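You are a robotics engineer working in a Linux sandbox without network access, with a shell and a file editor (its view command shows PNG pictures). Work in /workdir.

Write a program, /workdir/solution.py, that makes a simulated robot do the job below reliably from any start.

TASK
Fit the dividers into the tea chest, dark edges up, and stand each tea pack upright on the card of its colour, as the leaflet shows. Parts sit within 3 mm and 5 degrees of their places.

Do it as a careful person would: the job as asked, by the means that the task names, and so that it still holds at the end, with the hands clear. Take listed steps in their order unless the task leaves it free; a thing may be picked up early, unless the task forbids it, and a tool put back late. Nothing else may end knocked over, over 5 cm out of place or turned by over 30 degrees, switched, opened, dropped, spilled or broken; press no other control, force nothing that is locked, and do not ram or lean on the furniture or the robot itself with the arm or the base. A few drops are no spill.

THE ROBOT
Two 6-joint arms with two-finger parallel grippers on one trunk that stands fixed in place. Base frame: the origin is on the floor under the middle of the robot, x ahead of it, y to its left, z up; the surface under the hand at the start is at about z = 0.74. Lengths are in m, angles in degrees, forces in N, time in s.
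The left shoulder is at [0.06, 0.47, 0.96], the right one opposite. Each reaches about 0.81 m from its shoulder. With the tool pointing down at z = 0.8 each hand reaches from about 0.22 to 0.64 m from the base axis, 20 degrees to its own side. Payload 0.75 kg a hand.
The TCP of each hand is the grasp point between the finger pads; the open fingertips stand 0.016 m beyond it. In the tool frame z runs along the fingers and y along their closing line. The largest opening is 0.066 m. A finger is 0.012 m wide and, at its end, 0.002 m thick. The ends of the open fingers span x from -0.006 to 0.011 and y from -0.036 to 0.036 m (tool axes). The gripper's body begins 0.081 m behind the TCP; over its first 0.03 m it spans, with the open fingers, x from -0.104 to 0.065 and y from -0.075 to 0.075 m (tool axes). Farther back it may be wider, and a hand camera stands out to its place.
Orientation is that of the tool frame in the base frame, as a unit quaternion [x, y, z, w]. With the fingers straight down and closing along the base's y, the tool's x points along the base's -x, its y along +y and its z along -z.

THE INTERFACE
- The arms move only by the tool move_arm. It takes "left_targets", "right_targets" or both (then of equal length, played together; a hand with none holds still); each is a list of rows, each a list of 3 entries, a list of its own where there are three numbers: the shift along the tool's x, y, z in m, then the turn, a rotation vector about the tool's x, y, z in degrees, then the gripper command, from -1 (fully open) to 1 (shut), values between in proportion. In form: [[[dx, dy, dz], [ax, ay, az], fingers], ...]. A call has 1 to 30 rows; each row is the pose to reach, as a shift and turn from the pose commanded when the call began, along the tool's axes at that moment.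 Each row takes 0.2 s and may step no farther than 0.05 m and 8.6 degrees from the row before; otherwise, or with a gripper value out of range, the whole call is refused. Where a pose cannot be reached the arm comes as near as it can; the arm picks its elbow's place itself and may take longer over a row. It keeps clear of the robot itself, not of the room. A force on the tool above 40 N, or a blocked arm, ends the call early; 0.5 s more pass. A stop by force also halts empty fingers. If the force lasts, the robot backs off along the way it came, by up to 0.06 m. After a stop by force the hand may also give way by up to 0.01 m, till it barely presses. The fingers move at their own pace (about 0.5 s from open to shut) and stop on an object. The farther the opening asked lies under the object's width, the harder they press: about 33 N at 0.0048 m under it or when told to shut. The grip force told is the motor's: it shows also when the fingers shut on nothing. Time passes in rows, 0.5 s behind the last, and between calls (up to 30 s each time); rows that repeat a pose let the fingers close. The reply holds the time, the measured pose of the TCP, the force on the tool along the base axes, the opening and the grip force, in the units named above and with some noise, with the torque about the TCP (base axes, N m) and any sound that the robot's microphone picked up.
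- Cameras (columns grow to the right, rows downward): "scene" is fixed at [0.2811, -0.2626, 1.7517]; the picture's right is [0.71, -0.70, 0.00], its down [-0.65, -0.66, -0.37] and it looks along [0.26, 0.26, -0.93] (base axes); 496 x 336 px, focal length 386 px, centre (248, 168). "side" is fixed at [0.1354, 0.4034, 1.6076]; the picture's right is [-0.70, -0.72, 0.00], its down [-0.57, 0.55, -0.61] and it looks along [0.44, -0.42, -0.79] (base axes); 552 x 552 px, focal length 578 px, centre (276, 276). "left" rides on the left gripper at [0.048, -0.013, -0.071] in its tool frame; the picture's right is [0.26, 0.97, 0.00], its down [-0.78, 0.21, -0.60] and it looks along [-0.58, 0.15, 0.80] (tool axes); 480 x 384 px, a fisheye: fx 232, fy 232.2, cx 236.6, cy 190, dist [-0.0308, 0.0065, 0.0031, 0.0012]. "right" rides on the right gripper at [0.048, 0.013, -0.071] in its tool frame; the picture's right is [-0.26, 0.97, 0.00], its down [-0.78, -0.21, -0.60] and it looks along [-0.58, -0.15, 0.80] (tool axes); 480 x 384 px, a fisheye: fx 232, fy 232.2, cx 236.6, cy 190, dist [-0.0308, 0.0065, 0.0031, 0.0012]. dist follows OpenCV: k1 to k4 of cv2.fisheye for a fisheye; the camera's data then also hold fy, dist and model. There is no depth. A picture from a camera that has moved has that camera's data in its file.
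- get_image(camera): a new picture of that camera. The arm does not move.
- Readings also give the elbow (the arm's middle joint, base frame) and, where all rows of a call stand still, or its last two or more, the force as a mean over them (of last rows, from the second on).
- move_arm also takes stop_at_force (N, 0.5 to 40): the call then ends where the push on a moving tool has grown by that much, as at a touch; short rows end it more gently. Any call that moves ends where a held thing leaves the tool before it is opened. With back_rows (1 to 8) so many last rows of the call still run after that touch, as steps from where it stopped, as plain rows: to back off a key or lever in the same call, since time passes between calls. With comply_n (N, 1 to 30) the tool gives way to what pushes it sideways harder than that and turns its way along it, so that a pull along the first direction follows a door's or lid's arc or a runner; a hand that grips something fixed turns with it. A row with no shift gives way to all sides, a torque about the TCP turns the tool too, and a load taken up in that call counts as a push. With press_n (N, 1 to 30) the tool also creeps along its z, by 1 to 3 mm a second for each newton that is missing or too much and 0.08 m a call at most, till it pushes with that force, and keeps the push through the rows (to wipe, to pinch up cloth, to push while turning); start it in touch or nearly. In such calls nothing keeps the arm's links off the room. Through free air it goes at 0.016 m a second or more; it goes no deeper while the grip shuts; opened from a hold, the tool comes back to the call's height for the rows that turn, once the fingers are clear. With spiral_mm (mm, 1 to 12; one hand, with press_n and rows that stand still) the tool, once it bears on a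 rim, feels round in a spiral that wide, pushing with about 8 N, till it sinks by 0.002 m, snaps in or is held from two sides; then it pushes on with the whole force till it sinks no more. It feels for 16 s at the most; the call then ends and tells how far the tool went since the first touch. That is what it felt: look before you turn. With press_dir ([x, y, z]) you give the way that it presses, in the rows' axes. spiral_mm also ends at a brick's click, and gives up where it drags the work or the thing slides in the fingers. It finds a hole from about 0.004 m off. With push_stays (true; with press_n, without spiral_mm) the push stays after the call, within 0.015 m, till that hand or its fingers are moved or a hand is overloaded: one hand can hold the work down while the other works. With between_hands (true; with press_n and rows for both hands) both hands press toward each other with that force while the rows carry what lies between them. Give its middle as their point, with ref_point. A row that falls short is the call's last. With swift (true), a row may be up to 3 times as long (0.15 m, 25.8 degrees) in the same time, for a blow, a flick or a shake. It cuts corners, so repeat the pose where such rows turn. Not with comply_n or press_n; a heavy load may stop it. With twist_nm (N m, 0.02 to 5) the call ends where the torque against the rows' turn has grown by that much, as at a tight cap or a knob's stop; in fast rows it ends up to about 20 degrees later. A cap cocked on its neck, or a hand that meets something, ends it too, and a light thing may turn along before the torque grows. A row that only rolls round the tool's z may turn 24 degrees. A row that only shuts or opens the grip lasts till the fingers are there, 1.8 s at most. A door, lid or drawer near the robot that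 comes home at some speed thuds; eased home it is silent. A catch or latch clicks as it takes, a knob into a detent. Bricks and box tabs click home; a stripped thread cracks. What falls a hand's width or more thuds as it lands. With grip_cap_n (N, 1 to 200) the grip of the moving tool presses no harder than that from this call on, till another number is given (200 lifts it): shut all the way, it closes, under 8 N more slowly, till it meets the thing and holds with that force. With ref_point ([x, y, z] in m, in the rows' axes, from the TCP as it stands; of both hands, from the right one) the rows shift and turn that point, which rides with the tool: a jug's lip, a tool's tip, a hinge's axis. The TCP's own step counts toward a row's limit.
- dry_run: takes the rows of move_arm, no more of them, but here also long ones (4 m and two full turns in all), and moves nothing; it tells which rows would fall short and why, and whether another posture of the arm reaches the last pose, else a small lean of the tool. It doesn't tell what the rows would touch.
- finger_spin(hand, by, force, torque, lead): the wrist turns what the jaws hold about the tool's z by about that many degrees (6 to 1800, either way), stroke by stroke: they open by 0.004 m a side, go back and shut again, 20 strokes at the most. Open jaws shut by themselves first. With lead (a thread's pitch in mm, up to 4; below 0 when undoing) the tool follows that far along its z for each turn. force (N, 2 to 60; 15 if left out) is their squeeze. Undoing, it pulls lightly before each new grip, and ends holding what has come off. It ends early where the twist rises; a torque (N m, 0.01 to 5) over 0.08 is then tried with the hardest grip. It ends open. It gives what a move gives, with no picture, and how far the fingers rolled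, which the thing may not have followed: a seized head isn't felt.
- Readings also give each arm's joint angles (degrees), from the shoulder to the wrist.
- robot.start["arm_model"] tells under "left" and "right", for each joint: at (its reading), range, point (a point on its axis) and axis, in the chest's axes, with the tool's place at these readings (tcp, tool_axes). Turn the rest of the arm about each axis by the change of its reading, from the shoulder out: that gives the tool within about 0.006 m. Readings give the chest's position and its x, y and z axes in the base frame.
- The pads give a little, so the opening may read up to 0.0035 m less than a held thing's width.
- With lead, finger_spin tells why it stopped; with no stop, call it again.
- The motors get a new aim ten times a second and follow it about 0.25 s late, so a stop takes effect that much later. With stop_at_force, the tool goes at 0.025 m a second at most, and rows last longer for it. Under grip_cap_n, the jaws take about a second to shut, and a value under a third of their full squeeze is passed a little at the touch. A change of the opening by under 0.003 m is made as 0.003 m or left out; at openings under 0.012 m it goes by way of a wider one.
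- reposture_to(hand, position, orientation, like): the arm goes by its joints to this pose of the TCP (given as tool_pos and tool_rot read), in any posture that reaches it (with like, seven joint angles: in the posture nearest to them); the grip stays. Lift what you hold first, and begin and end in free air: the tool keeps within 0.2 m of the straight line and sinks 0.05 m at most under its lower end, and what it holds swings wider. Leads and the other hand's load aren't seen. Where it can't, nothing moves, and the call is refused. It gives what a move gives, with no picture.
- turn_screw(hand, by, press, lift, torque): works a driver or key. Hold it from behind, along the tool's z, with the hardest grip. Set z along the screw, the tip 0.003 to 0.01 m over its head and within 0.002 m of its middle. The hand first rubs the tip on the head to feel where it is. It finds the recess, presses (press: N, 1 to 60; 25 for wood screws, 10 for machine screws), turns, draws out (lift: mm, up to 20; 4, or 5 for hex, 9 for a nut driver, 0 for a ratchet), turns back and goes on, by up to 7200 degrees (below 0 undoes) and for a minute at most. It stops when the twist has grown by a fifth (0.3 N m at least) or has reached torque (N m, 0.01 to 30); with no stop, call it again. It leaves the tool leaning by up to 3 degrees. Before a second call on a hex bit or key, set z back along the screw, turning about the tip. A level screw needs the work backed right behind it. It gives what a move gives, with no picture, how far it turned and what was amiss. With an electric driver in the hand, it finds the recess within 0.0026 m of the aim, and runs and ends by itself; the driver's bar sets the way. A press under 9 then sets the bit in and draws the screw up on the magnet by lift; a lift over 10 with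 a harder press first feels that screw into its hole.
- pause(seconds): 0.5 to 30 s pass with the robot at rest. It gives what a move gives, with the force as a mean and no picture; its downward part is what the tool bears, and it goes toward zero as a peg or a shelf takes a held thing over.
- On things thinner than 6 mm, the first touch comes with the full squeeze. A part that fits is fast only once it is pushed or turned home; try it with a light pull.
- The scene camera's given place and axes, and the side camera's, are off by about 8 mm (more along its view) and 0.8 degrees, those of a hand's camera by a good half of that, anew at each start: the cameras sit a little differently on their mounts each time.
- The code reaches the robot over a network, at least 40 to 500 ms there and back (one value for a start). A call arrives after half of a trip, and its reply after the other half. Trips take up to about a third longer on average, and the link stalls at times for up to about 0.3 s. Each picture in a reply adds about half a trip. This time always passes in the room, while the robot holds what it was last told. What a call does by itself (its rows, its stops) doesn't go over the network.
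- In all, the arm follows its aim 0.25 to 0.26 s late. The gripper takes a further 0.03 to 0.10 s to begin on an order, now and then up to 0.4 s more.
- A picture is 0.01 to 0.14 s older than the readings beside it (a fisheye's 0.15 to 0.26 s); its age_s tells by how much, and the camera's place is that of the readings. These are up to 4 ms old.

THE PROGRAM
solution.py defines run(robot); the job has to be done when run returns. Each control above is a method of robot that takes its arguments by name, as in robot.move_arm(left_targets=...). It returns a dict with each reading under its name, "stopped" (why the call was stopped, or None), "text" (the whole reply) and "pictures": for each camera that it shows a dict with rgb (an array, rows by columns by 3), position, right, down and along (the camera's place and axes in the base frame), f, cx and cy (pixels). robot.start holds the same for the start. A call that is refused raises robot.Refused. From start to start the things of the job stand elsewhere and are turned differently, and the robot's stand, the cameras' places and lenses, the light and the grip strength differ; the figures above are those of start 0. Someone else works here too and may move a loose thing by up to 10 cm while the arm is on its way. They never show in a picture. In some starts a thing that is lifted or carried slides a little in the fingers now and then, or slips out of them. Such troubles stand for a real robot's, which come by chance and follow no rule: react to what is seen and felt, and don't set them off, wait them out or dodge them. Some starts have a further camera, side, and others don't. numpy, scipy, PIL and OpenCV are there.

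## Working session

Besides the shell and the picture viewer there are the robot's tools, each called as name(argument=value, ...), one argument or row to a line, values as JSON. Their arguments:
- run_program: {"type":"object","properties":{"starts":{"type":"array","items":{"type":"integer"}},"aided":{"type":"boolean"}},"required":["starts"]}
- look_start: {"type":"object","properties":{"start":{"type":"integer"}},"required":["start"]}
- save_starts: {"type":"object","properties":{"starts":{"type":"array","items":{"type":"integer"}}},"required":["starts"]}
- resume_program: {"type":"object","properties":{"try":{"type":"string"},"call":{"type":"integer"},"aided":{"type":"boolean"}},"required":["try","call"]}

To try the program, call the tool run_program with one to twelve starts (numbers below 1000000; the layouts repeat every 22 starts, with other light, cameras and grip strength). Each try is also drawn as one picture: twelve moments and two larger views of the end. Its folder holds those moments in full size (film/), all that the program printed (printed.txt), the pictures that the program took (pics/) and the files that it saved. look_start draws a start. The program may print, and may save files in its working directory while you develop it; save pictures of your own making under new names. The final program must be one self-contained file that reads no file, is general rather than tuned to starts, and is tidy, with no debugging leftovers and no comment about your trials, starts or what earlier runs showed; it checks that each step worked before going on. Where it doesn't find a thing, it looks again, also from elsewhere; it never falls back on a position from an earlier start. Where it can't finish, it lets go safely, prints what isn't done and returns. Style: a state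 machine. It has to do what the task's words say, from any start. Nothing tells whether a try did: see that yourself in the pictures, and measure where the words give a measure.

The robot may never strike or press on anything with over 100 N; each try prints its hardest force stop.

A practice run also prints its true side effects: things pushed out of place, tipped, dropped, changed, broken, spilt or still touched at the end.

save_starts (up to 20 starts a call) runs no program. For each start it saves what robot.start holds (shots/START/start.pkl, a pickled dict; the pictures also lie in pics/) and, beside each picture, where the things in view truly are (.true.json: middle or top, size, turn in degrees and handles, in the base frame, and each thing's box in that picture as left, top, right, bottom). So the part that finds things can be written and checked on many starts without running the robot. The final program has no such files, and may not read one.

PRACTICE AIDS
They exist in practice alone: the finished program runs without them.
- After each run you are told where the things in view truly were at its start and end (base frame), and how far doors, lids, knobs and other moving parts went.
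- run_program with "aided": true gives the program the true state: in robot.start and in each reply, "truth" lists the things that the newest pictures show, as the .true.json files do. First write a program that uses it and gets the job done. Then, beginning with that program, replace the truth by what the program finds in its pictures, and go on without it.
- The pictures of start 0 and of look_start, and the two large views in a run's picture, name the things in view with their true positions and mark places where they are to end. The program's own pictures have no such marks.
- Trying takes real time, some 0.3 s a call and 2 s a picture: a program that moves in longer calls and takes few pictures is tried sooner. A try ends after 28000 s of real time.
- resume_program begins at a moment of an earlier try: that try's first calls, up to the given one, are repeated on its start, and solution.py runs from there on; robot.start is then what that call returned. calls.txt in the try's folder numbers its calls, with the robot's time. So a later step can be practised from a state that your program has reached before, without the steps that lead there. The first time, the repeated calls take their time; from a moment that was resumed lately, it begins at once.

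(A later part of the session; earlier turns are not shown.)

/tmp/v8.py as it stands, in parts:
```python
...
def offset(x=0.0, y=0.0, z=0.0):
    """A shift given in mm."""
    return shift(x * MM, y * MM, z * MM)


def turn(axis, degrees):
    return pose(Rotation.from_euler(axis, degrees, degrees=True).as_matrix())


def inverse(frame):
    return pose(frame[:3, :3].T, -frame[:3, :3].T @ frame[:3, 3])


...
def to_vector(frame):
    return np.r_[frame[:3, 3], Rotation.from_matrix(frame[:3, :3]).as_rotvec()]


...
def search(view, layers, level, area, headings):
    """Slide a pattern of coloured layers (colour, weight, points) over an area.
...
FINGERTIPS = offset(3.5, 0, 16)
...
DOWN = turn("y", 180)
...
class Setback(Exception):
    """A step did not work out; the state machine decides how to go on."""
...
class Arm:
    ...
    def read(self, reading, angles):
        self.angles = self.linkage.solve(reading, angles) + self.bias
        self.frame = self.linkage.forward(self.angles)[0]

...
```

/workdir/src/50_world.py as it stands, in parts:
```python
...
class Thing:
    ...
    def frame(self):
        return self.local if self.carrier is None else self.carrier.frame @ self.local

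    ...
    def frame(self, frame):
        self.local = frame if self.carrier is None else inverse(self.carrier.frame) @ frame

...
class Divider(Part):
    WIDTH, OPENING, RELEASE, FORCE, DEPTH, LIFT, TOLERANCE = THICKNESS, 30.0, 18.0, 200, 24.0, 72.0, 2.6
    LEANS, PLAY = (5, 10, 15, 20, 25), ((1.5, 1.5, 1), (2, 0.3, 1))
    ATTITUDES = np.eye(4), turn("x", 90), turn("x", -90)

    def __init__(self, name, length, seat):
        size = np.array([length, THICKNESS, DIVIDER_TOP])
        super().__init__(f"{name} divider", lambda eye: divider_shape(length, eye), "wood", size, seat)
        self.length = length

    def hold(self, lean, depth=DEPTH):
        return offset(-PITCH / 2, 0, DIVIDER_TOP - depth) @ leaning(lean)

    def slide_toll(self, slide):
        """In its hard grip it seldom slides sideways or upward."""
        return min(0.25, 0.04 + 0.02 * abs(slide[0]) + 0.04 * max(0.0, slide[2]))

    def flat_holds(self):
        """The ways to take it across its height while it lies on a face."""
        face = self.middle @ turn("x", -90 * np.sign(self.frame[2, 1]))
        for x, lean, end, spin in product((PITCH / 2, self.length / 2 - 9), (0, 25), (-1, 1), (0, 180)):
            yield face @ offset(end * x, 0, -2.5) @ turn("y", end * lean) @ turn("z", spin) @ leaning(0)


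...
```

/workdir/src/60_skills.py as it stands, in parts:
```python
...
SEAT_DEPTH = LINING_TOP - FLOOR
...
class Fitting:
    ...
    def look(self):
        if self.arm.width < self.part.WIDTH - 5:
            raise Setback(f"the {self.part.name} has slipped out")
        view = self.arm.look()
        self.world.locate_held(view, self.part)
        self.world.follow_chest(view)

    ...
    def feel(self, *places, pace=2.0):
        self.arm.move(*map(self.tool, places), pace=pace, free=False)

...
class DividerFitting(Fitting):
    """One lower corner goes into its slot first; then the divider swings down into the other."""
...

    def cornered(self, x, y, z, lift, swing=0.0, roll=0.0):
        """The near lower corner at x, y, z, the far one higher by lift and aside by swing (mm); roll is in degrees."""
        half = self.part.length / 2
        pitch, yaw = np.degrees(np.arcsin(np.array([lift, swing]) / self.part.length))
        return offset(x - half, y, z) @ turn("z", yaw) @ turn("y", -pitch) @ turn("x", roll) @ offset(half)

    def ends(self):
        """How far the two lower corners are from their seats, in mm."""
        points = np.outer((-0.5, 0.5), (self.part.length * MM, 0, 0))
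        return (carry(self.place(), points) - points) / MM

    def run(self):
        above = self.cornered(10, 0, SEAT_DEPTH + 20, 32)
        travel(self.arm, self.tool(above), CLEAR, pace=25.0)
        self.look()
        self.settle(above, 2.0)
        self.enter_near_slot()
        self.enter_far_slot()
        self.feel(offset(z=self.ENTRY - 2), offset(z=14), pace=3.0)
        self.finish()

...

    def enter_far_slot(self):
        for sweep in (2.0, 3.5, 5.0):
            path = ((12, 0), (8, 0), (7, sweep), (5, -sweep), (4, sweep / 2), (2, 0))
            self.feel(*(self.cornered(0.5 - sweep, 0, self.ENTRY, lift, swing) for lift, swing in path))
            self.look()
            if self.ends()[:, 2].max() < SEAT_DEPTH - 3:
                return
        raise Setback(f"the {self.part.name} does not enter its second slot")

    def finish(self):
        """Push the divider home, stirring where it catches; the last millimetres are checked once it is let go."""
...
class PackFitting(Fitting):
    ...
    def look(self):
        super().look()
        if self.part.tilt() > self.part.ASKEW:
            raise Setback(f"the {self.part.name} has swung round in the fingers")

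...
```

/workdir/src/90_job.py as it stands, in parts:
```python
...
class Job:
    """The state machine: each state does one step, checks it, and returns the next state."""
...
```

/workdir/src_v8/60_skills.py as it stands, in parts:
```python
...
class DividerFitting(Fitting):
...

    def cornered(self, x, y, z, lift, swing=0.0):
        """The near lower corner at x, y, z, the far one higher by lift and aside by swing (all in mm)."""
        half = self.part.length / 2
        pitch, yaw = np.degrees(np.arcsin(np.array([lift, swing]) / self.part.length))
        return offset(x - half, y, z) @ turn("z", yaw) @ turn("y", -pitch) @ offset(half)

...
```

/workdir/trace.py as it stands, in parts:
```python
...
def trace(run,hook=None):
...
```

```bash
cd /workdir && cat tail_far.py; echo ------; cat tail_swing.py; echo ------; cat farstats.py; echo -----; cat trall.sh; echo ----; cat trace.py; ls runs | tail -30
```

```text
# ---- experiment: how much error do the far-slot sweeps bear
Divider.LEANS=(15,20,25)
def _paths(s):
    return {'old':((12,0,0),(8,0,0),(7,s,0),(5,-s,0),(4,s/2,0),(2,0,0)),
            'roll':((14,3.5,6),(8,3.5,6),(4,-4,6),(1,-3,4),(0,0,0))}
def _exp(self):
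  arm=self.use(self.left); w=self.world
  for d,n in zip(w.dividers[:2],(4,2)):
    self.part=d
    pick(w,arm,d); F=DividerFitting(w,arm,d); rng=np.random.default_rng(int(abs(d.origin[0,3])*1e6)); H=CLEAR
    for trial in range(n):
        dz,dy=rng.choice([-2,1,4]),rng.choice([-2.5,-1.5,1.5,2.5])
        for name in rng.permutation(list(_paths(2))):
            above=F.cornered(10,0,SEAT_DEPTH+20,32); travel(arm,F.tool(above),H,pace=25.0); H=0
            F.look(); F.settle(above,2.0); F.enter_near_slot(); c=w.chest.frame
            F.feel(*(F.cornered(-1.5,r/12,F.ENTRY,lift+dz,sw+dy,r) for lift,sw,r in _paths(2.0)[name])); F.look()
            t=min([t for t in REC.log[-1][2]['truth'] if t['name'].endswith(' divider')],key=lambda t:t['centre'][1])
            print('X',name,dz,dy,'IN' if t['foot_top_z'][1]<0.8425 else 'out',d.name[0],t['foot_top_z'],F.ends()[:,2].round(0),F.ends()[1,1].round(1),'lean %.0f'%-np.degrees(to_vector(inverse(d.local)@FINGERTIPS@DOWN)[4]),file=open('x.txt','a'))
            arm.relax(); arm.rise(30)
    F.run(); F.let_go()
_init=Job.__init__
def _i(self,robot):
    _init(self,robot); self.exp=lambda:_exp(self); self.agenda=[self.survey,self.bring_tray,self.bring_chest,self.exp]
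Job.__init__=_i
Job.after_setback=lambda s,st:None
------


def run(robot):
    """Dev: make packs swing in the fingers by dragging their foot over the chest's rim; also jolt the chest's belief."""
    job = Job(robot); w = job.world
    rng = np.random.default_rng(int(abs(robot.start["right_tool_pos"][0]) * 1e4))
    real, seen = job.fit_part, set()
    picks = {int(rng.integers(0, 4)): 1, int(rng.integers(4, 8)): -1}; m = int(rng.integers(3, 8))

    def fit_part():
        part, arm = job.part, job.arm
        if part in w.packs and part not in seen:
            seen.add(part); k = w.packs.index(part)
            if k in picks:
                s = picks[k]; far = rng.uniform(25, 45)
                base = w.chest.frame @ (offset(-CHEST_X - 32, -50) if s > 0 else offset(CHEST_X + 32, -50))
                T = [base @ offset(s * d, 0, 30) @ inverse(part.local) for d in (-6, far)]
                travel(arm, T[0], HIGH); arm.move(T[1], pace=4.0, free=False); arm.move(offset(-s * 8) @ arm.frame, free=False); lift_clear(arm, HIGH)
                print("swing", part.name, s, [t["tilt"] for t in robot.get_image(camera="right")["truth"] if t["name"].startswith(part.colour + " tea")])
            elif k == m:
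                a = rng.uniform(0, 6.28); d = 0.09 * np.array([np.cos(a), np.sin(a)]); w.chest.frame = shift(*d) @ w.chest.frame @ turn("z", rng.uniform(-12, 12)); print("jolt", d.round(3))
        return real()
    job.fit_part = fit_part
    job.run()
    print("tilts", [t["tilt"] for t in robot.get_image(camera="scene")["truth"] if "tea pack" in t["name"]])
------
import re,sys,glob,numpy as np
np.set_printoptions(suppress=True,precision=1,linewidth=220)
rows=[]
for f in sys.argv[1:]:
    st=None; cur=None
    for l in open(f):
        m=re.search(r'STATE fit_part (\w+) divider',l)
        if m: cur={'f':f,'n':m[1],'run':[],'enter_near_slot':[],'enter_far_slot':[],'finish':[]}; rows.append(cur)
        elif 'STATE' in l: cur=None
        m=re.search(r'> (\w+)',l)
        if m: st=m[1]
        m=re.search(r'SEEN \[([^\]]*)\]',l)
        if m and cur and st in cur: cur[st].append(np.array(m[1].split(),float))
ok=[r for r in rows if len(r['enter_far_slot'])==1 and r['finish'] and r['finish'][0][[2,5]].max()<12]
A=np.array([r['enter_far_slot'][0] for r in ok]); print(len(rows),'clean',len(ok)); print(np.percentile(A,[0,2,10,50,90,98,100],axis=0))
print('diff',np.percentile(A[:,5]-A[:,2],[0,2,10,50,90,98,100]))
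for r in rows:
    if not any(r is o for o in ok):
        print(r['f'],r['n'])
        for k in('enter_near_slot','enter_far_slot','finish'): print('    ',k[:9],*r[k])
-----
#!/bin/bash
# trall.sh NNN: trace all tries of a run, two at a time
cd /workdir; ls runs | grep "^$1" | OMP_NUM_THREADS=1 OPENBLAS_NUM_THREADS=1 xargs -P2 -n1 python3 trace.py > /dev/null
----
"""trace.py RUN: replay a try, write runs/RUN/trace.txt and annotated pictures to /tmp/tr/RUN/NNNN.jpg"""
import sys,os,replay,lib,traceback
from lib import np,cv2,fmt
def trace(run,hook=None):
    ns,rob=replay.load(run); out=open(f'/workdir/runs/{run}/trace.txt','w') if os.access(f'/workdir/runs/{run}',os.W_OK) else open(f'/tmp/{run}.txt','w'); d=f'/tmp/tr/{run}'; os.makedirs(d,exist_ok=True)
    def P(*a): print(f'{rob.i:4d}',*a,file=out)
    ns['print']=lambda *a:P('PRINT',*a); inv=ns['inverse']; st={'fit':None}
    def wrap(cls,name,before=None,after=None):
        if cls is None: f=ns[name]
        elif name in ns[cls].__dict__: f=getattr(ns[cls],name)
        else: return
        def g(*a,**k):
            if before: before(*a,**k)
            r=f(*a,**k)
            if after: after(r,*a,**k)
            return r
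        g.__name__=name
        if cls is None: ns[name]=g
        else: setattr(ns[cls],name,g)
    def afit(f,w,view,thing,frame,cov,*a,**k):
        if not st.get('quiet'): P(f'      fit {thing.name} q={f.quality:.2f} n={f.count} d=',fmt(inv(frame)@f.frame))
        if not hasattr(view,'fits'): view.fits={}; view.i=rob.i
        if thing not in view.fits or f.quality>=view.fits[thing].quality: view.fits[thing]=f
        im=lib.canvas(view,2,mask=False)
        for g in view.fits.values(): lib.drawfit(im,g)
        cv2.putText(im,f'{view.i} '+' '.join(f'{t.name[:6]} {g.quality:.2f}' for t,g in view.fits.items()),(5,25),0,0.8,(0,255,255),2)
        cv2.imwrite(f'{d}/{view.i:04d}.jpg',im,[1,92])
    wrap('World','fit',after=afit)
    wrap('World','seek',before=lambda *a:st.update(quiet=1),after=lambda r,w,views,part,*a:P('   SOUGHT',[round(float(v.fits[part].quality),2) for v in views],part.carrier and 'seated',(part.frame[:3,3]*1e3).round(),'up',part.frame[:3,2].round(2)))
    wrap('Arm','look',before=lambda *a:st.update(quiet=0))
    def amove(r,arm,*t,**k):
        e=ns['to_vector'](arm.frame@inv(t[-1])); rep=rob.log[rob.i][2]; F=st['fit']; x=''
        if F and F.part.carrier is arm: x='  at '+(str(F.ends().ravel().round(1)) if hasattr(F,'ends') else fmt(F.place()))
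        P(f"   {'move' if k.get('free',True) else 'FEEL'} {arm.side[0]} {(t[-1][:3,3]*1e3).round(0)} err {((arm.frame-t[-1])[:3,3]*1e3).round(1)} {np.degrees(e[3:]).round(1)} w={arm.width:.1f} F={rep[arm.side+'_ft_force']}{x}")
    wrap('Arm','move',after=amove)
    def asend(r,arm,*a,**k):
        t=rob.log[rob.i][2]['text']
        for l in t.split('\n'):
            if not any(l.startswith(p) for p in('time','left_','right_','chest ','truth','left joints','right joints')) and l.strip() and l not in st: st[l]=1; P('TEXT',l[:200])
    wrap('Arm','send',after=asend)
    wrap('Arm','grip',after=lambda r,arm,*a:P('   grip',a,'w=%.1f'%arm.width))
    wrap(None,'find_biases',after=lambda r,arms,*a:P('   bias',[a.bias for a in arms]))
    wrap('Arm','find_mount',after=lambda r,arm,*a:P('   mount',r,fmt(arm.mount@inv(arm.told_mount))))
    def aheld(r,w,view,part):
        d=ns['to_vector'](inv(st['held'])@part.local)
        if abs(d[:3]).max()>.003 or abs(d[3:]).max()>.04: P('   SLID',part.name,fmt(inv(st['held'])@part.local))
    wrap('World','locate_held',before=lambda w,v,part:st.update(held=part.local),after=aheld)
    wrap('Part','error',after=lambda r,p:P('   CHECK',p.name,'%.1f'%r,fmt(inv(p.seat)@p.local)))
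    wrap('Fitting','__init__',after=lambda r,F,*a:st.update(fit=F))
    wrap('Fitting','look',after=lambda r,F,*a,**k:P('   SEEN',F.ends().ravel().round(1) if hasattr(F,'ends') else '',fmt(F.place())))
    for cls in('DividerFitting','PackFitting'):
        for n,f in list(ns[cls].__dict__.items()):
            if callable(f) and n not in('cornered','ends'): wrap(cls,n,before=lambda *a,n=n,**k:P('  >',n))
    for n,f in list(ns['Job'].__dict__.items()):
        if callable(f) and f.__code__.co_argcount==1 and n not in('run','step_done','holding','beside_chest'): wrap('Job',n,before=lambda j,n=n:P('STATE',n,j.part and j.part.name,'t=%.0f'%rob.time))
    if hook: hook(ns,rob,wrap,P)
    try: replay.play(ns,rob)
    except Exception: P(traceback.format_exc())
    out.close(); return out.name
if __name__=='__main__':
    for r in sys.argv[1:]: print(trace(r))
048_start10
048_start3
048_start4
048_start8
048_start9
049_start136
049_start137
049_start138
049_start139
049_start140
049_start141
049_start142
049_start143
049_start144
049_start145
049_start146
049_start147
051_start146
053_start115
053_start137
053_start146
053_start5
053_start51
053_start8
054_start115
054_start137
054_start144
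054_start146
054_start51
054_start8
```

```bash
cd /workdir && ls runs/051_start146 runs/049_start146 runs/049_start144; cat runs/049_start146/printed.txt; cat runs/049_start144/printed.txt; ls /tmp/*.txt | head -50; ls runs/*/trace.txt | wc -l
```

```text
runs/049_start144:
calls.txt
film
film.png
pics
printed.txt
solution.py

runs/049_start146:
calls.txt
film
film.png
pics
printed.txt
solution.py

runs/051_start146:
calls.txt
film
film.png
log.pkl
pics
printed.txt
solution.py
trace.txt
fit_part: the left arm does not reach [ 0.33 -0.03  0.81]
fit_part: the left arm does not reach [ 0.33 -0.03  0.86]
fit_part: the left arm does not reach [ 0.33 -0.03  0.86]
fit_part: the left arm does not reach [ 0.33 -0.03  0.86]
Not done: the long divider is not in its place.
Not done: the middle divider is not in its place.
Not done: the right divider is not in its place.
Not done: the left divider is not in its place.
Not done: the black pack is not in its place.
Not done: the blue pack is not in its place.
Not done: the green pack is not in its place.
Not done: the yellow pack is not in its place.
Not done: the red pack is not in its place.
Not done: the orange pack is not in its place.
Not done: the purple pack is not in its place.
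Not done: the white pack is not in its place.
fit_part: the right divider does not enter its second slot
/tmp/letters.txt
/tmp/pr136.txt
/tmp/pr137.txt
/tmp/pr138.txt
/tmp/pr139.txt
/tmp/pr140.txt
/tmp/pr141.txt
/tmp/pr142.txt
/tmp/pr143.txt
/tmp/pr144.txt
/tmp/pr145.txt
/tmp/pr147.txt
/tmp/seek_a.txt
/tmp/seek_b.txt
/tmp/seek_new.txt
/tmp/sv.txt
123
```

```bash
cd /workdir && cat runs/053*/x.txt | sort | cut -c1-120; cat picreplay.py
```

```text
X new -2 -1.5 IN [0.775, 0.833] [37. 37.] -0.9 lean 3
X new -2 -2.5 IN [0.773, 0.829] [34. 31.] -1.3 lean 8
X new -2 -2.5 IN [0.775, 0.833] [37. 38.] -1.8 lean 3
X new -2 -2.5 IN [0.784, 0.832] [35. 34.] -0.6 lean 7
X new -2 1.5 IN [0.782, 0.831] [34. 31.] 1.0 lean 1
X new -2 1.5 IN [0.783, 0.832] [34. 32.] 1.0 lean 8
X new -2 1.5 IN [0.784, 0.831] [35. 34.] 0.2 lean 12
X new -2 1.5 out [0.776, 0.846] [28. 46.] 3.9 lean 6
X new -2 1.5 out [0.777, 0.844] [28. 46.] 3.7 lean 6
X new -2 2.5 IN [0.783, 0.831] [35. 33.] 0.9 lean 9
X new -2 2.5 IN [0.785, 0.834] [36. 34.] 1.4 lean 16
X new -2 2.5 out [0.773, 0.844] [26. 40.] 4.4 lean 7
X new 1 -1.5 IN [0.782, 0.83] [34. 34.] 0.7 lean 15
X new 1 -1.5 IN [0.783, 0.841] [33. 44.] 0.3 lean 12
X new 1 -1.5 IN [0.784, 0.834] [35. 37.] 0.1 lean 15
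X new 1 -2.5 IN [0.785, 0.838] [36. 39.] -0.4 lean 1
X new 1 -2.5 IN [0.786, 0.834] [34. 38.] -0.8 lean 9
X new 1 1.5 IN [0.775, 0.831] [37. 21.] 1.0 lean 1
X new 1 1.5 IN [0.779, 0.84] [30. 41.] 0.7 lean 10
X new 1 1.5 IN [0.782, 0.832] [34. 34.] 0.8 lean 5
X new 1 1.5 out [0.775, 0.844] [27. 45.] 2.5 lean 10
X new 1 2.5 IN [0.783, 0.83] [35. 29.] 1.4 lean 16
X new 1 2.5 IN [0.786, 0.835] [35. 38.] 0.4 lean 6
X new 4 -1.5 IN [0.784, 0.837] [35. 39.] -0.1 lean 4
X new 4 1.5 IN [0.783, 0.838] [35. 38.] 0.4 lean 1
X new 4 1.5 IN [0.784, 0.837] [35. 39.] 0.5 lean 16
X new 4 1.5 IN [0.786, 0.837] [35. 40.] -0.2 lean 9
X new 4 2.5 IN [0.782, 0.836] [33. 38.] 0.6 lean 5
X new 4 2.5 IN [0.787, 0.84] [37. 43.] 0.5 lean 15
X new 4 2.5 out [0.781, 0.844] [31. 47.] 2.7 lean 12
X old -2 -1.5 IN [0.775, 0.833] [37. 38.] -1.7 lean 4
X old -2 -2.5 IN [0.774, 0.832] [36. 37.] -2.0 lean 3
X old -2 -2.5 IN [0.785, 0.836] [36. 38.] -0.6 lean 7
X old -2 -2.5 out [0.78, 0.844] [32. 45.] -1.8 lean 12
X old -2 1.5 IN [0.783, 0.836] [35. 36.] 1.4 lean 8
X old -2 1.5 IN [0.784, 0.836] [35. 36.] 0.5 lean 12
X old -2 1.5 IN [0.784, 0.836] [36. 36.] 0.7 lean 1
X old -2 1.5 IN [0.785, 0.835] [36. 38.] 0.5 lean 12
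X old -2 1.5 IN [0.786, 0.835] [37. 38.] 0.5 lean 12
X old -2 2.5 IN [0.781, 0.83] [36. 28.] 1.3 lean 17
X old -2 2.5 IN [0.784, 0.836] [36. 35.] 1.2 lean 10
X old -2 2.5 out [0.783, 0.844] [36. 43.] 4.2 lean 3
X old 1 -1.5 IN [0.784, 0.834] [35. 38.] -0.5 lean 15
X old 1 -1.5 IN [0.786, 0.837] [36. 41.] -0.0 lean 16
X old 1 -1.5 out [0.786, 0.844] [36. 47.] -3.0 lean 10
X old 1 -2.5 IN [0.785, 0.84] [37. 40.] -0.4 lean 1
X old 1 -2.5 IN [0.787, 0.837] [36. 40.] -0.9 lean 9
X old 1 1.5 IN [0.785, 0.84] [37. 40.] 1.0 lean 1
X old 1 1.5 IN [0.786, 0.838] [37. 40.] -0.1 lean 5
X old 1 1.5 out [0.786, 0.843] [38. 43.] 2.4 lean 9
X old 1 1.5 out [0.786, 0.844] [38. 44.] 2.9 lean 14
X old 1 2.5 IN [0.785, 0.832] [36. 39.] 0.3 lean 14
X old 1 2.5 out [0.788, 0.844] [37. 47.] 3.1 lean 7
X old 4 -1.5 IN [0.786, 0.84] [36. 43.] -0.8 lean 4
X old 4 1.5 IN [0.785, 0.841] [36. 42.] 0.6 lean 1
X old 4 1.5 IN [0.787, 0.84] [36. 43.] 0.3 lean 9
X old 4 1.5 out [0.785, 0.846] [37. 47.] 1.2 lean 15
X old 4 2.5 IN [0.785, 0.84] [36. 42.] 0.6 lean 5
X old 4 2.5 IN [0.785, 0.84] [36. 42.] 0.7 lean 16
X old 4 2.5 out [0.788, 0.844] [38. 47.] 3.5 lean 15
"""picreplay.py RUN [program]: feed a try's saved pictures through the (dev) program; motions are taken as exact"""
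import sys,os,pickle,glob,json,cv2,numpy as np,lib,traceback
from lib import fmt
run=sys.argv[1]; start=run.split('start')[1]
src=open(sys.argv[2]).read() if len(sys.argv)>2 else ''.join(open(f).read() for f in sorted(glob.glob('src_v8/[1-9]*.py')))
ns={}; exec(src.split('# ---- development recorder')[0],ns); inv=ns['inverse']
files=[f for f in sorted(glob.glob(f'runs/{run}/pics/*.png')) if '/000_' not in f]; cur={'n':0}
d=f'/tmp/tr/{run}'; os.makedirs(d,exist_ok=True)
class Done(BaseException): pass
def P(*a): print(f"{cur['n']:4d}",*a)
ns['print']=lambda *a:P('PRINT',*a)
class Rob:
    class Refused(Exception): pass
    start=pickle.load(open(f'shots/{start}/start.pkl','rb'))
    def get_image(s,camera):
        if not files or camera not in files[0]: raise Done()
        f=files.pop(0); cur['n']=int(os.path.basename(f)[:3]); j=json.load(open(f[:-3]+'json')); j['rgb']=cv2.imread(f)[:,:,::-1]
        return {'pictures':{camera:j}}
A=ns['Arm']
def move(s,*t,**k):
    for x in t:
        if x is not s.frame and s.linkage.slack(x)<0: raise ns['Setback']('no reach')
    s.frame=t[-1]; s.angles=s.linkage.solve(t[-1],s.linkage.zero)
    if s.opening: s.width=s.opening
def grip(s,o,force=None):
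    s.opening=o; s.width=o
def shut(arm,thing,width,force): arm.opening=0; arm.width=width-1.1
A.move=move; A.grip=grip; A.swing=lambda s,t:move(s,t); ns['shut']=shut
def wrap(cls,name,before=None,after=None):
    f=getattr(ns[cls],name)
    def g(*a,**k):
        if before: before(*a,**k)
        r=f(*a,**k)
        if after: after(r,*a,**k)
        return r
    g.__name__=name; setattr(ns[cls],name,g)
def afit(f,w,view,thing,frame,cov,*a,**k):
    if not hasattr(view,'fits'): view.fits=[]; view.i=cur['n']
    view.fits.append((thing,f)); cur['view']=view
wrap('World','fit',after=afit)
def chosen(thing): return next((f for t,f in cur['view'].fits if t is thing and np.allclose(f.frame,thing.frame,atol=1e-7)),None)
def alook(r,F,*a):
    fs=[chosen(F.part),chosen(F.world.chest)]
    P('   SEEN',F.ends().ravel().round(1) if hasattr(F,'ends') else '',fmt(F.place()),'q',[f and round(float(f.quality),2) for f in fs],'tips',fmt(inv(F.part.local)@ns['FINGERTIPS']@ns['DOWN']))
    im=lib.canvas(cur['view'],2,gamma=0.6,mask=False)
    for f in fs: lib.drawfit(im,f)
    cv2.putText(im,str(cur['n']),(5,25),0,0.8,(0,255,255),2); cv2.imwrite(f"{d}/{cur['n']:04d}.jpg",im,[1,95])
wrap('Fitting','look',after=alook)
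wrap('Fitting','__init__',after=lambda r,F,*a:P('   HELD tips',fmt(inv(F.part.local)@ns['FINGERTIPS']@ns['DOWN'])))
wrap('Part','error',after=lambda r,p:P('   CHECK',p.name,'%.1f'%r,fmt(inv(p.seat)@p.local)))
for cls in('DividerFitting','PackFitting'):
    for n,f in list(ns[cls].__dict__.items()):
        if callable(f) and n not in('cornered','ends','look'): wrap(cls,n,before=lambda *a,n=n,**k:P('  >',n))
for n,f in list(ns['Job'].__dict__.items()):
    if callable(f) and f.__code__.co_argcount==1 and n not in('run','step_done','holding','beside_chest'): wrap('Job',n,before=lambda j,n=n:P('STATE',n,j.part and j.part.name))
if len(sys.argv)>3:
    def stop(*a): raise Done()
    wrap('Job',sys.argv[3],before=stop)
try: ns['run'](Rob())
except Done: pass
```

```bash
cd /workdir && cat > /tmp/ns.py <<'E'
import re,sys,glob,numpy as np
np.set_printoptions(suppress=True,precision=1,linewidth=220)
rows=[]
for f in sorted(glob.glob('runs/0[2-5]*/trace.txt'))+glob.glob('/tmp/pr1*.txt'):
    st=None; cur=None
    for l in open(f):
        m=re.search(r'STATE fit_part (\w+) divider',l)
        if m: cur={'f':f,'n':m[1],'run':[],'enter_near_slot':[],'enter_far_slot':[],'finish':[]}; rows.append(cur)
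        elif 'STATE' in l: cur=None
        m=re.search(r'> (\w+)',l)
        if m: st=m[1]
        m=re.search(r'SEEN \[([^\]]*)\]',l)
        if m and cur and st in cur: cur[st].append(np.array(m[1].split(),float))
for name,sel in (('long',lambda r:r['n']=='long'),('short',lambda r:r['n']!='long')):
    R=[r for r in rows if sel(r) and r['enter_far_slot'] and r['enter_near_slot']]
    print(name,len(R))
    print(np.percentile([r['enter_near_slot'][-1] for r in R],[0,5,25,50,75,95,100],axis=0))
    print(np.percentile([r['enter_far_slot'][0] for r in R],[0,5,25,50,75,95,100],axis=0))
    for r in R:
        if len(r['enter_far_slot'])>1 or not r['finish'] or r['finish'][0][5]>30: print(r['f'],r['n'],r['enter_near_slot'][-1],'|',*r['enter_far_slot'],'|',*r['finish'][:1])
E
python3 - < /tmp/ns.py
```

```text
long 112
[[-0.7 -1.2 33.2 -3.5 -3.8 62.2]
 [ 0.3 -0.9 34.7 -2.5 -2.8 66.3]
 [ 0.7 -0.7 35.8 -2.1 -1.6 67.8]
 [ 1.  -0.4 36.5 -1.8 -1.2 68.7]
 [ 1.4 -0.1 37.2 -1.3 -0.7 69.7]
 [ 2.2  0.5 38.2 -0.5  0.8 71. ]
 [ 3.2  1.8 39.8  0.2  2.5 75.7]]
[[-3.6 -0.9 31.3 -3.6 -2.1 32.5]
 [-1.7 -0.7 34.7 -1.7 -0.8 36.9]
 [-1.3 -0.1 36.1 -1.3 -0.4 38. ]
 [-0.9  0.2 36.8 -0.9 -0.1 38.9]
 [-0.3  0.3 37.5 -0.3  0.3 40.1]
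 [ 0.8  0.6 38.5  0.8  0.6 43.8]
 [ 6.   0.8 39.7  5.9  1.8 53.3]]
runs/024_start5/trace.txt long [ 1.6  0.1 36.3 -1.2  0.9 68.6] | [ 0.2  0.8 33.9 -0.2  1.7 47. ] [-0.3  0.8 33.8 -0.4  0.5 40.8] | [ 0.7  0.2 -0.5  0.7  0.8 -0.2]
runs/024_start8/trace.txt long [ 2.9  1.8 34.8  0.   2.5 67.5] | [-3.2  0.3 35.9 -3.3 -2.1 41.1] | [ 3.6 -0.6 21.7  1.8 -1.7 48. ]
runs/025_start34/trace.txt long [ 0.2 -0.2 37.  -2.7 -1.4 70. ] | [ 5.3  0.4 33.9  4.3  1.  53.3] [ 4.1  0.  36.6  4.  -0.7 42. ] | [4.5 0.4 2.2 4.4 0.  5.2]
runs/025_start34/trace.txt long [ 1.  -0.7 37.9 -1.6 -1.5 69.2] | [ 4.8 -0.6 37.1  4.5 -1.2 48.1] [ 4.5 -0.1 36.8  4.5 -0.8 40.1] | [ 4.6  0.1  2.2  4.6 -0.8  4.1]
runs/025_start34/trace.txt long [ 0.4 -0.7 37.7 -2.4 -1.5 70. ] | [ 4.4  0.2 39.2  4.3 -0.6 44.8] [ 4.8 -0.4 36.9  4.7 -0.9 42.7] | [ 5.   0.4  2.2  5.  -0.3  5. ]
runs/025_start34/trace.txt long [ 0.5 -0.8 37.6 -2.4 -1.2 71. ] | [ 6.   0.4 36.4  5.9 -0.1 43.9] [ 5.3  0.2 37.1  5.2 -0.9 42. ] | [ 5.6  0.5  2.   5.5 -0.5  4.5]
runs/043_start115/trace.txt long [ 1.9 -0.6 35.8 -0.9 -1.  68.3] | [ 0.9  0.5 36.2  0.7  0.2 46.7] [-0.7  0.5 37.8 -0.7 -0.3 41.1] | [ 0.6  0.4 -0.5  0.6 -0.4  0.1]
/tmp/pr137.txt long [ 0.6 -0.8 36.6 -2.  -1.2 67.7] | [ 5.   0.2 36.8  4.9 -0.4 43.7] [ 4.2 -0.7 37.2  4.1 -1.1 42.2] | [ 4.9 -0.1  2.3  4.9 -0.8  4.2]
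short 312
[[ -6.2  -1.1 -21.4  -8.6  -3.6  -9. ]
 [  0.9  -0.9  34.5  -2.2  -1.   66. ]
 [  1.7  -0.6  35.6  -1.6  -0.1  67.7]
 [  2.3  -0.1  36.3  -1.2   0.5  68.5]
 [  2.7   0.4  37.   -0.9   1.3  69.5]
 [  3.1   0.7  38.3  -0.4   2.4  70.9]
 [  4.2   1.9  41.2   2.9   4.3  73. ]]
[[-20.2  -1.9 -39.7 -24.9  -1.9 -77.7]
 [ -1.6  -0.7  34.5  -1.6  -0.7  36.7]
 [ -1.1  -0.2  35.6  -1.1  -0.2  37.6]
 [ -0.3   0.3  36.5  -0.3   0.3  38.5]
 [  0.    0.5  37.2   0.    0.6  39.5]
 [  0.4   0.7  38.5   0.4   0.9  41. ]
 [  2.4   2.7  39.8   1.7   1.2  50.5]]
runs/023_start3/trace.txt right [ 1.7  0.6 37.3 -1.7  0.7 69.2] | [ 0.  -0.3 37.4  0.   0.6 39.2] |
runs/024_start20/trace.txt left [-6.2  0.8 41.2 -8.6 -0.  68. ] | [ 2.4  2.7 35.7  1.7  0.7 50.5] [-1.6  1.  34.8 -2.5  1.9 51.9] [-3.   1.  37.6 -3.1  0.  39.5] | [-1.9  1.   2.4 -1.9  1.   3.4]
runs/051_start146/trace.txt right [ 2.5 -0.1 35.1 -1.   1.5 67.7] | [ 1.1  0.5 35.2  0.8  0.4 44.1] [ 0.8 -0.8 35.3  0.7  0.8 37.6] | [-0.2 -1.2  0.7 -0.3  0.5  4.7]
/tmp/pr144.txt right [-3.9  1.4 38.2 -6.1  4.3 64. ] | [-2.6 -1.9 38.1 -2.8 -1.9 45.1] [-0.3 -0.5 35.5 -0.7 -1.4 47.4] [-0.4 -1.1 38.2 -0.6 -0.9 47.6] |
```

```bash
cd /workdir && cat ed.py && cat > /tmp/p.py <<'E'
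import sys; sys.path.insert(0,'/workdir')
f='/workdir/src/60_skills.py'; s=open(f).read()
def rep(a,b):
    global s
    assert s.count(a)==1,(s.count(a),a); s=s.replace(a,b)
rep('''    def cornered(self, x, y, z, lift, swing=0.0, roll=0.0):
        """The near lower corner at x, y, z, the far one higher by lift and aside by swing (mm); roll is in degrees."""''',
'''    def cornered(self, x, y, z, lift, swing=0.0):
        """The near lower corner at x, y, z, the far one higher by lift and aside by swing (mm)."""''')
rep(''' @ turn("x", roll) @ offset(half)''',''' @ offset(half)''')
a=s.index('    def enter_far_slot'); b=s.index('        raise Setback(f"the {self.part.name} does not enter its second slot")')
s=s[:a]+'''    def enter_far_slot(self):
        """Sweep the hidden corner down across its slot. If it rides on the rim, the near one sinks well below it."""
        path = (0, 14, 0), (0, 8, 0), (0, 6, 1), (0, 4, -1), (0, 2, 1.5), (0, 0, -1.5), (2, 0, 0), (6, 0, 0)
        for sweep in (2.0, 3.0, 4.0):
            self.feel(*(self.cornered(-1 - sweep, 0, self.ENTRY - sink, lift, side * sweep) for sink, lift, side in path))
            self.look()
            near, far = self.ends()[:, 2]
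            if far < min(SEAT_DEPTH - 4, near + 12):
                return
'''+s[b:]
rep('''        self.feel(offset(z=self.ENTRY - 2), offset(z=14), pace=3.0)''','''        self.feel(offset(z=self.ENTRY - 8), offset(z=14), pace=3.0)''')
open(f,'w').write(s)
f='/workdir/src/50_world.py'; s=open(f).read()
rep('LEANS, PLAY = (5, 10, 15, 20, 25)','LEANS, PLAY = (10, 5, 15, 20, 25)')
open(f,'w').write(s)
E
python3 - < /tmp/p.py; awk 'length>120' src/*.py
```

```text
import glob
def rep(a,b,n=1):
    hits=[f for f in sorted(glob.glob('/workdir/src/*.py')) if a in open(f).read()]
    c=sum(open(f).read().count(a) for f in hits)
    assert c>=1 and (n is None or c==n),(c,a)
    for f in hits:
        s=open(f).read(); open(f,'w').write(s.replace(a,b))
def between(a,b,new):
    """replace from the start of a up to (not including) b"""
    hits=[f for f in sorted(glob.glob('/workdir/src/*.py')) if a in open(f).read()]; assert len(hits)==1,(hits,a)
    s=open(hits[0]).read(); assert s.count(a)==1,a; i=s.index(a); j=len(s) if b is None else s.index(b,i+1); open(hits[0],'w').write(s[:i]+new+s[j:])
            self.feel(*(self.cornered(-1 - sweep, 0, self.ENTRY - sink, lift, side * sweep) for sink, lift, side in path))
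```

```bash
cd /workdir && cat > /tmp/p.py <<'E'
from ed import *
rep('''            self.feel(*(self.cornered(-1 - sweep, 0, self.ENTRY - sink, lift, side * sweep) for sink, lift, side in path))''',
'''            self.feel(*(self.cornered(-1 - sweep, 0, self.ENTRY - sink, lift, way * sweep) for sink, lift, way in path))''')
E
python3 - < /tmp/p.py; awk 'length>120' src/*.py
cat > tail_miss.py <<'E'

# ---- experiment: force misses of the far slot
_N={}
_ef=DividerFitting.enter_far_slot
def _far(self):
    real_c,real_l=self.cornered,self.look
    def cornered(x,y,z,lift,swing=0.0):
        n=_N[self.part.name]
        if n>0: return real_c(3.0,y,z,lift,swing) if _N['mode']==0 else real_c(x,y,z,lift,swing/4+_N['mode']*5)
        return real_c(x,y,z,lift,swing)
    def look():
        real_l(); d=self.part
        t=min([t for t in REC.log[-1][2]['truth'] if t['name'].endswith(' divider')],key=lambda t:np.linalg.norm(np.array(t['centre'])-(d.frame@d.middle)[:3,3]))
        print('X',d.name[:5],_N[d.name],'IN' if t['foot_top_z'][1]<0.8425 else 'out',t['foot_top_z'],self.ends()[:,2].round(0),'lean %.0f'%-np.degrees(to_vector(inverse(d.local)@FINGERTIPS@DOWN)[4]))
        _N[d.name]-=1
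    self.cornered,self.look=cornered,look
    try: _ef(self)
    finally: self.cornered,self.look=real_c,real_l
DividerFitting.enter_far_slot=_far
_init=Job.__init__
def _i(self,robot):
    _init(self,robot); rng=np.random.default_rng(int(abs(robot.start["right_tool_pos"][0])*1e4))
    _N.update({'long divider':rng.choice([1,2,3,6]),'middle divider':rng.choice([0,1]),'right divider':rng.choice([0,1,6]),'left divider':rng.choice([0,1]),'mode':rng.choice([-1,0,1])}); print(_N['mode'])
    self.agenda=[self.survey,self.bring_tray,self.bring_chest,self.fit_long_divider,self.fit_short_dividers,self.finish]
    self.report=lambda:print('left:',[d.name for d in self.world.dividers if not d.checked])
Job.__init__=_i
E
cat src/90_job.py tail_miss.py > /tmp/e.py; ./build.sh dev /tmp/e.py
```

```text
1961 solution.py
```

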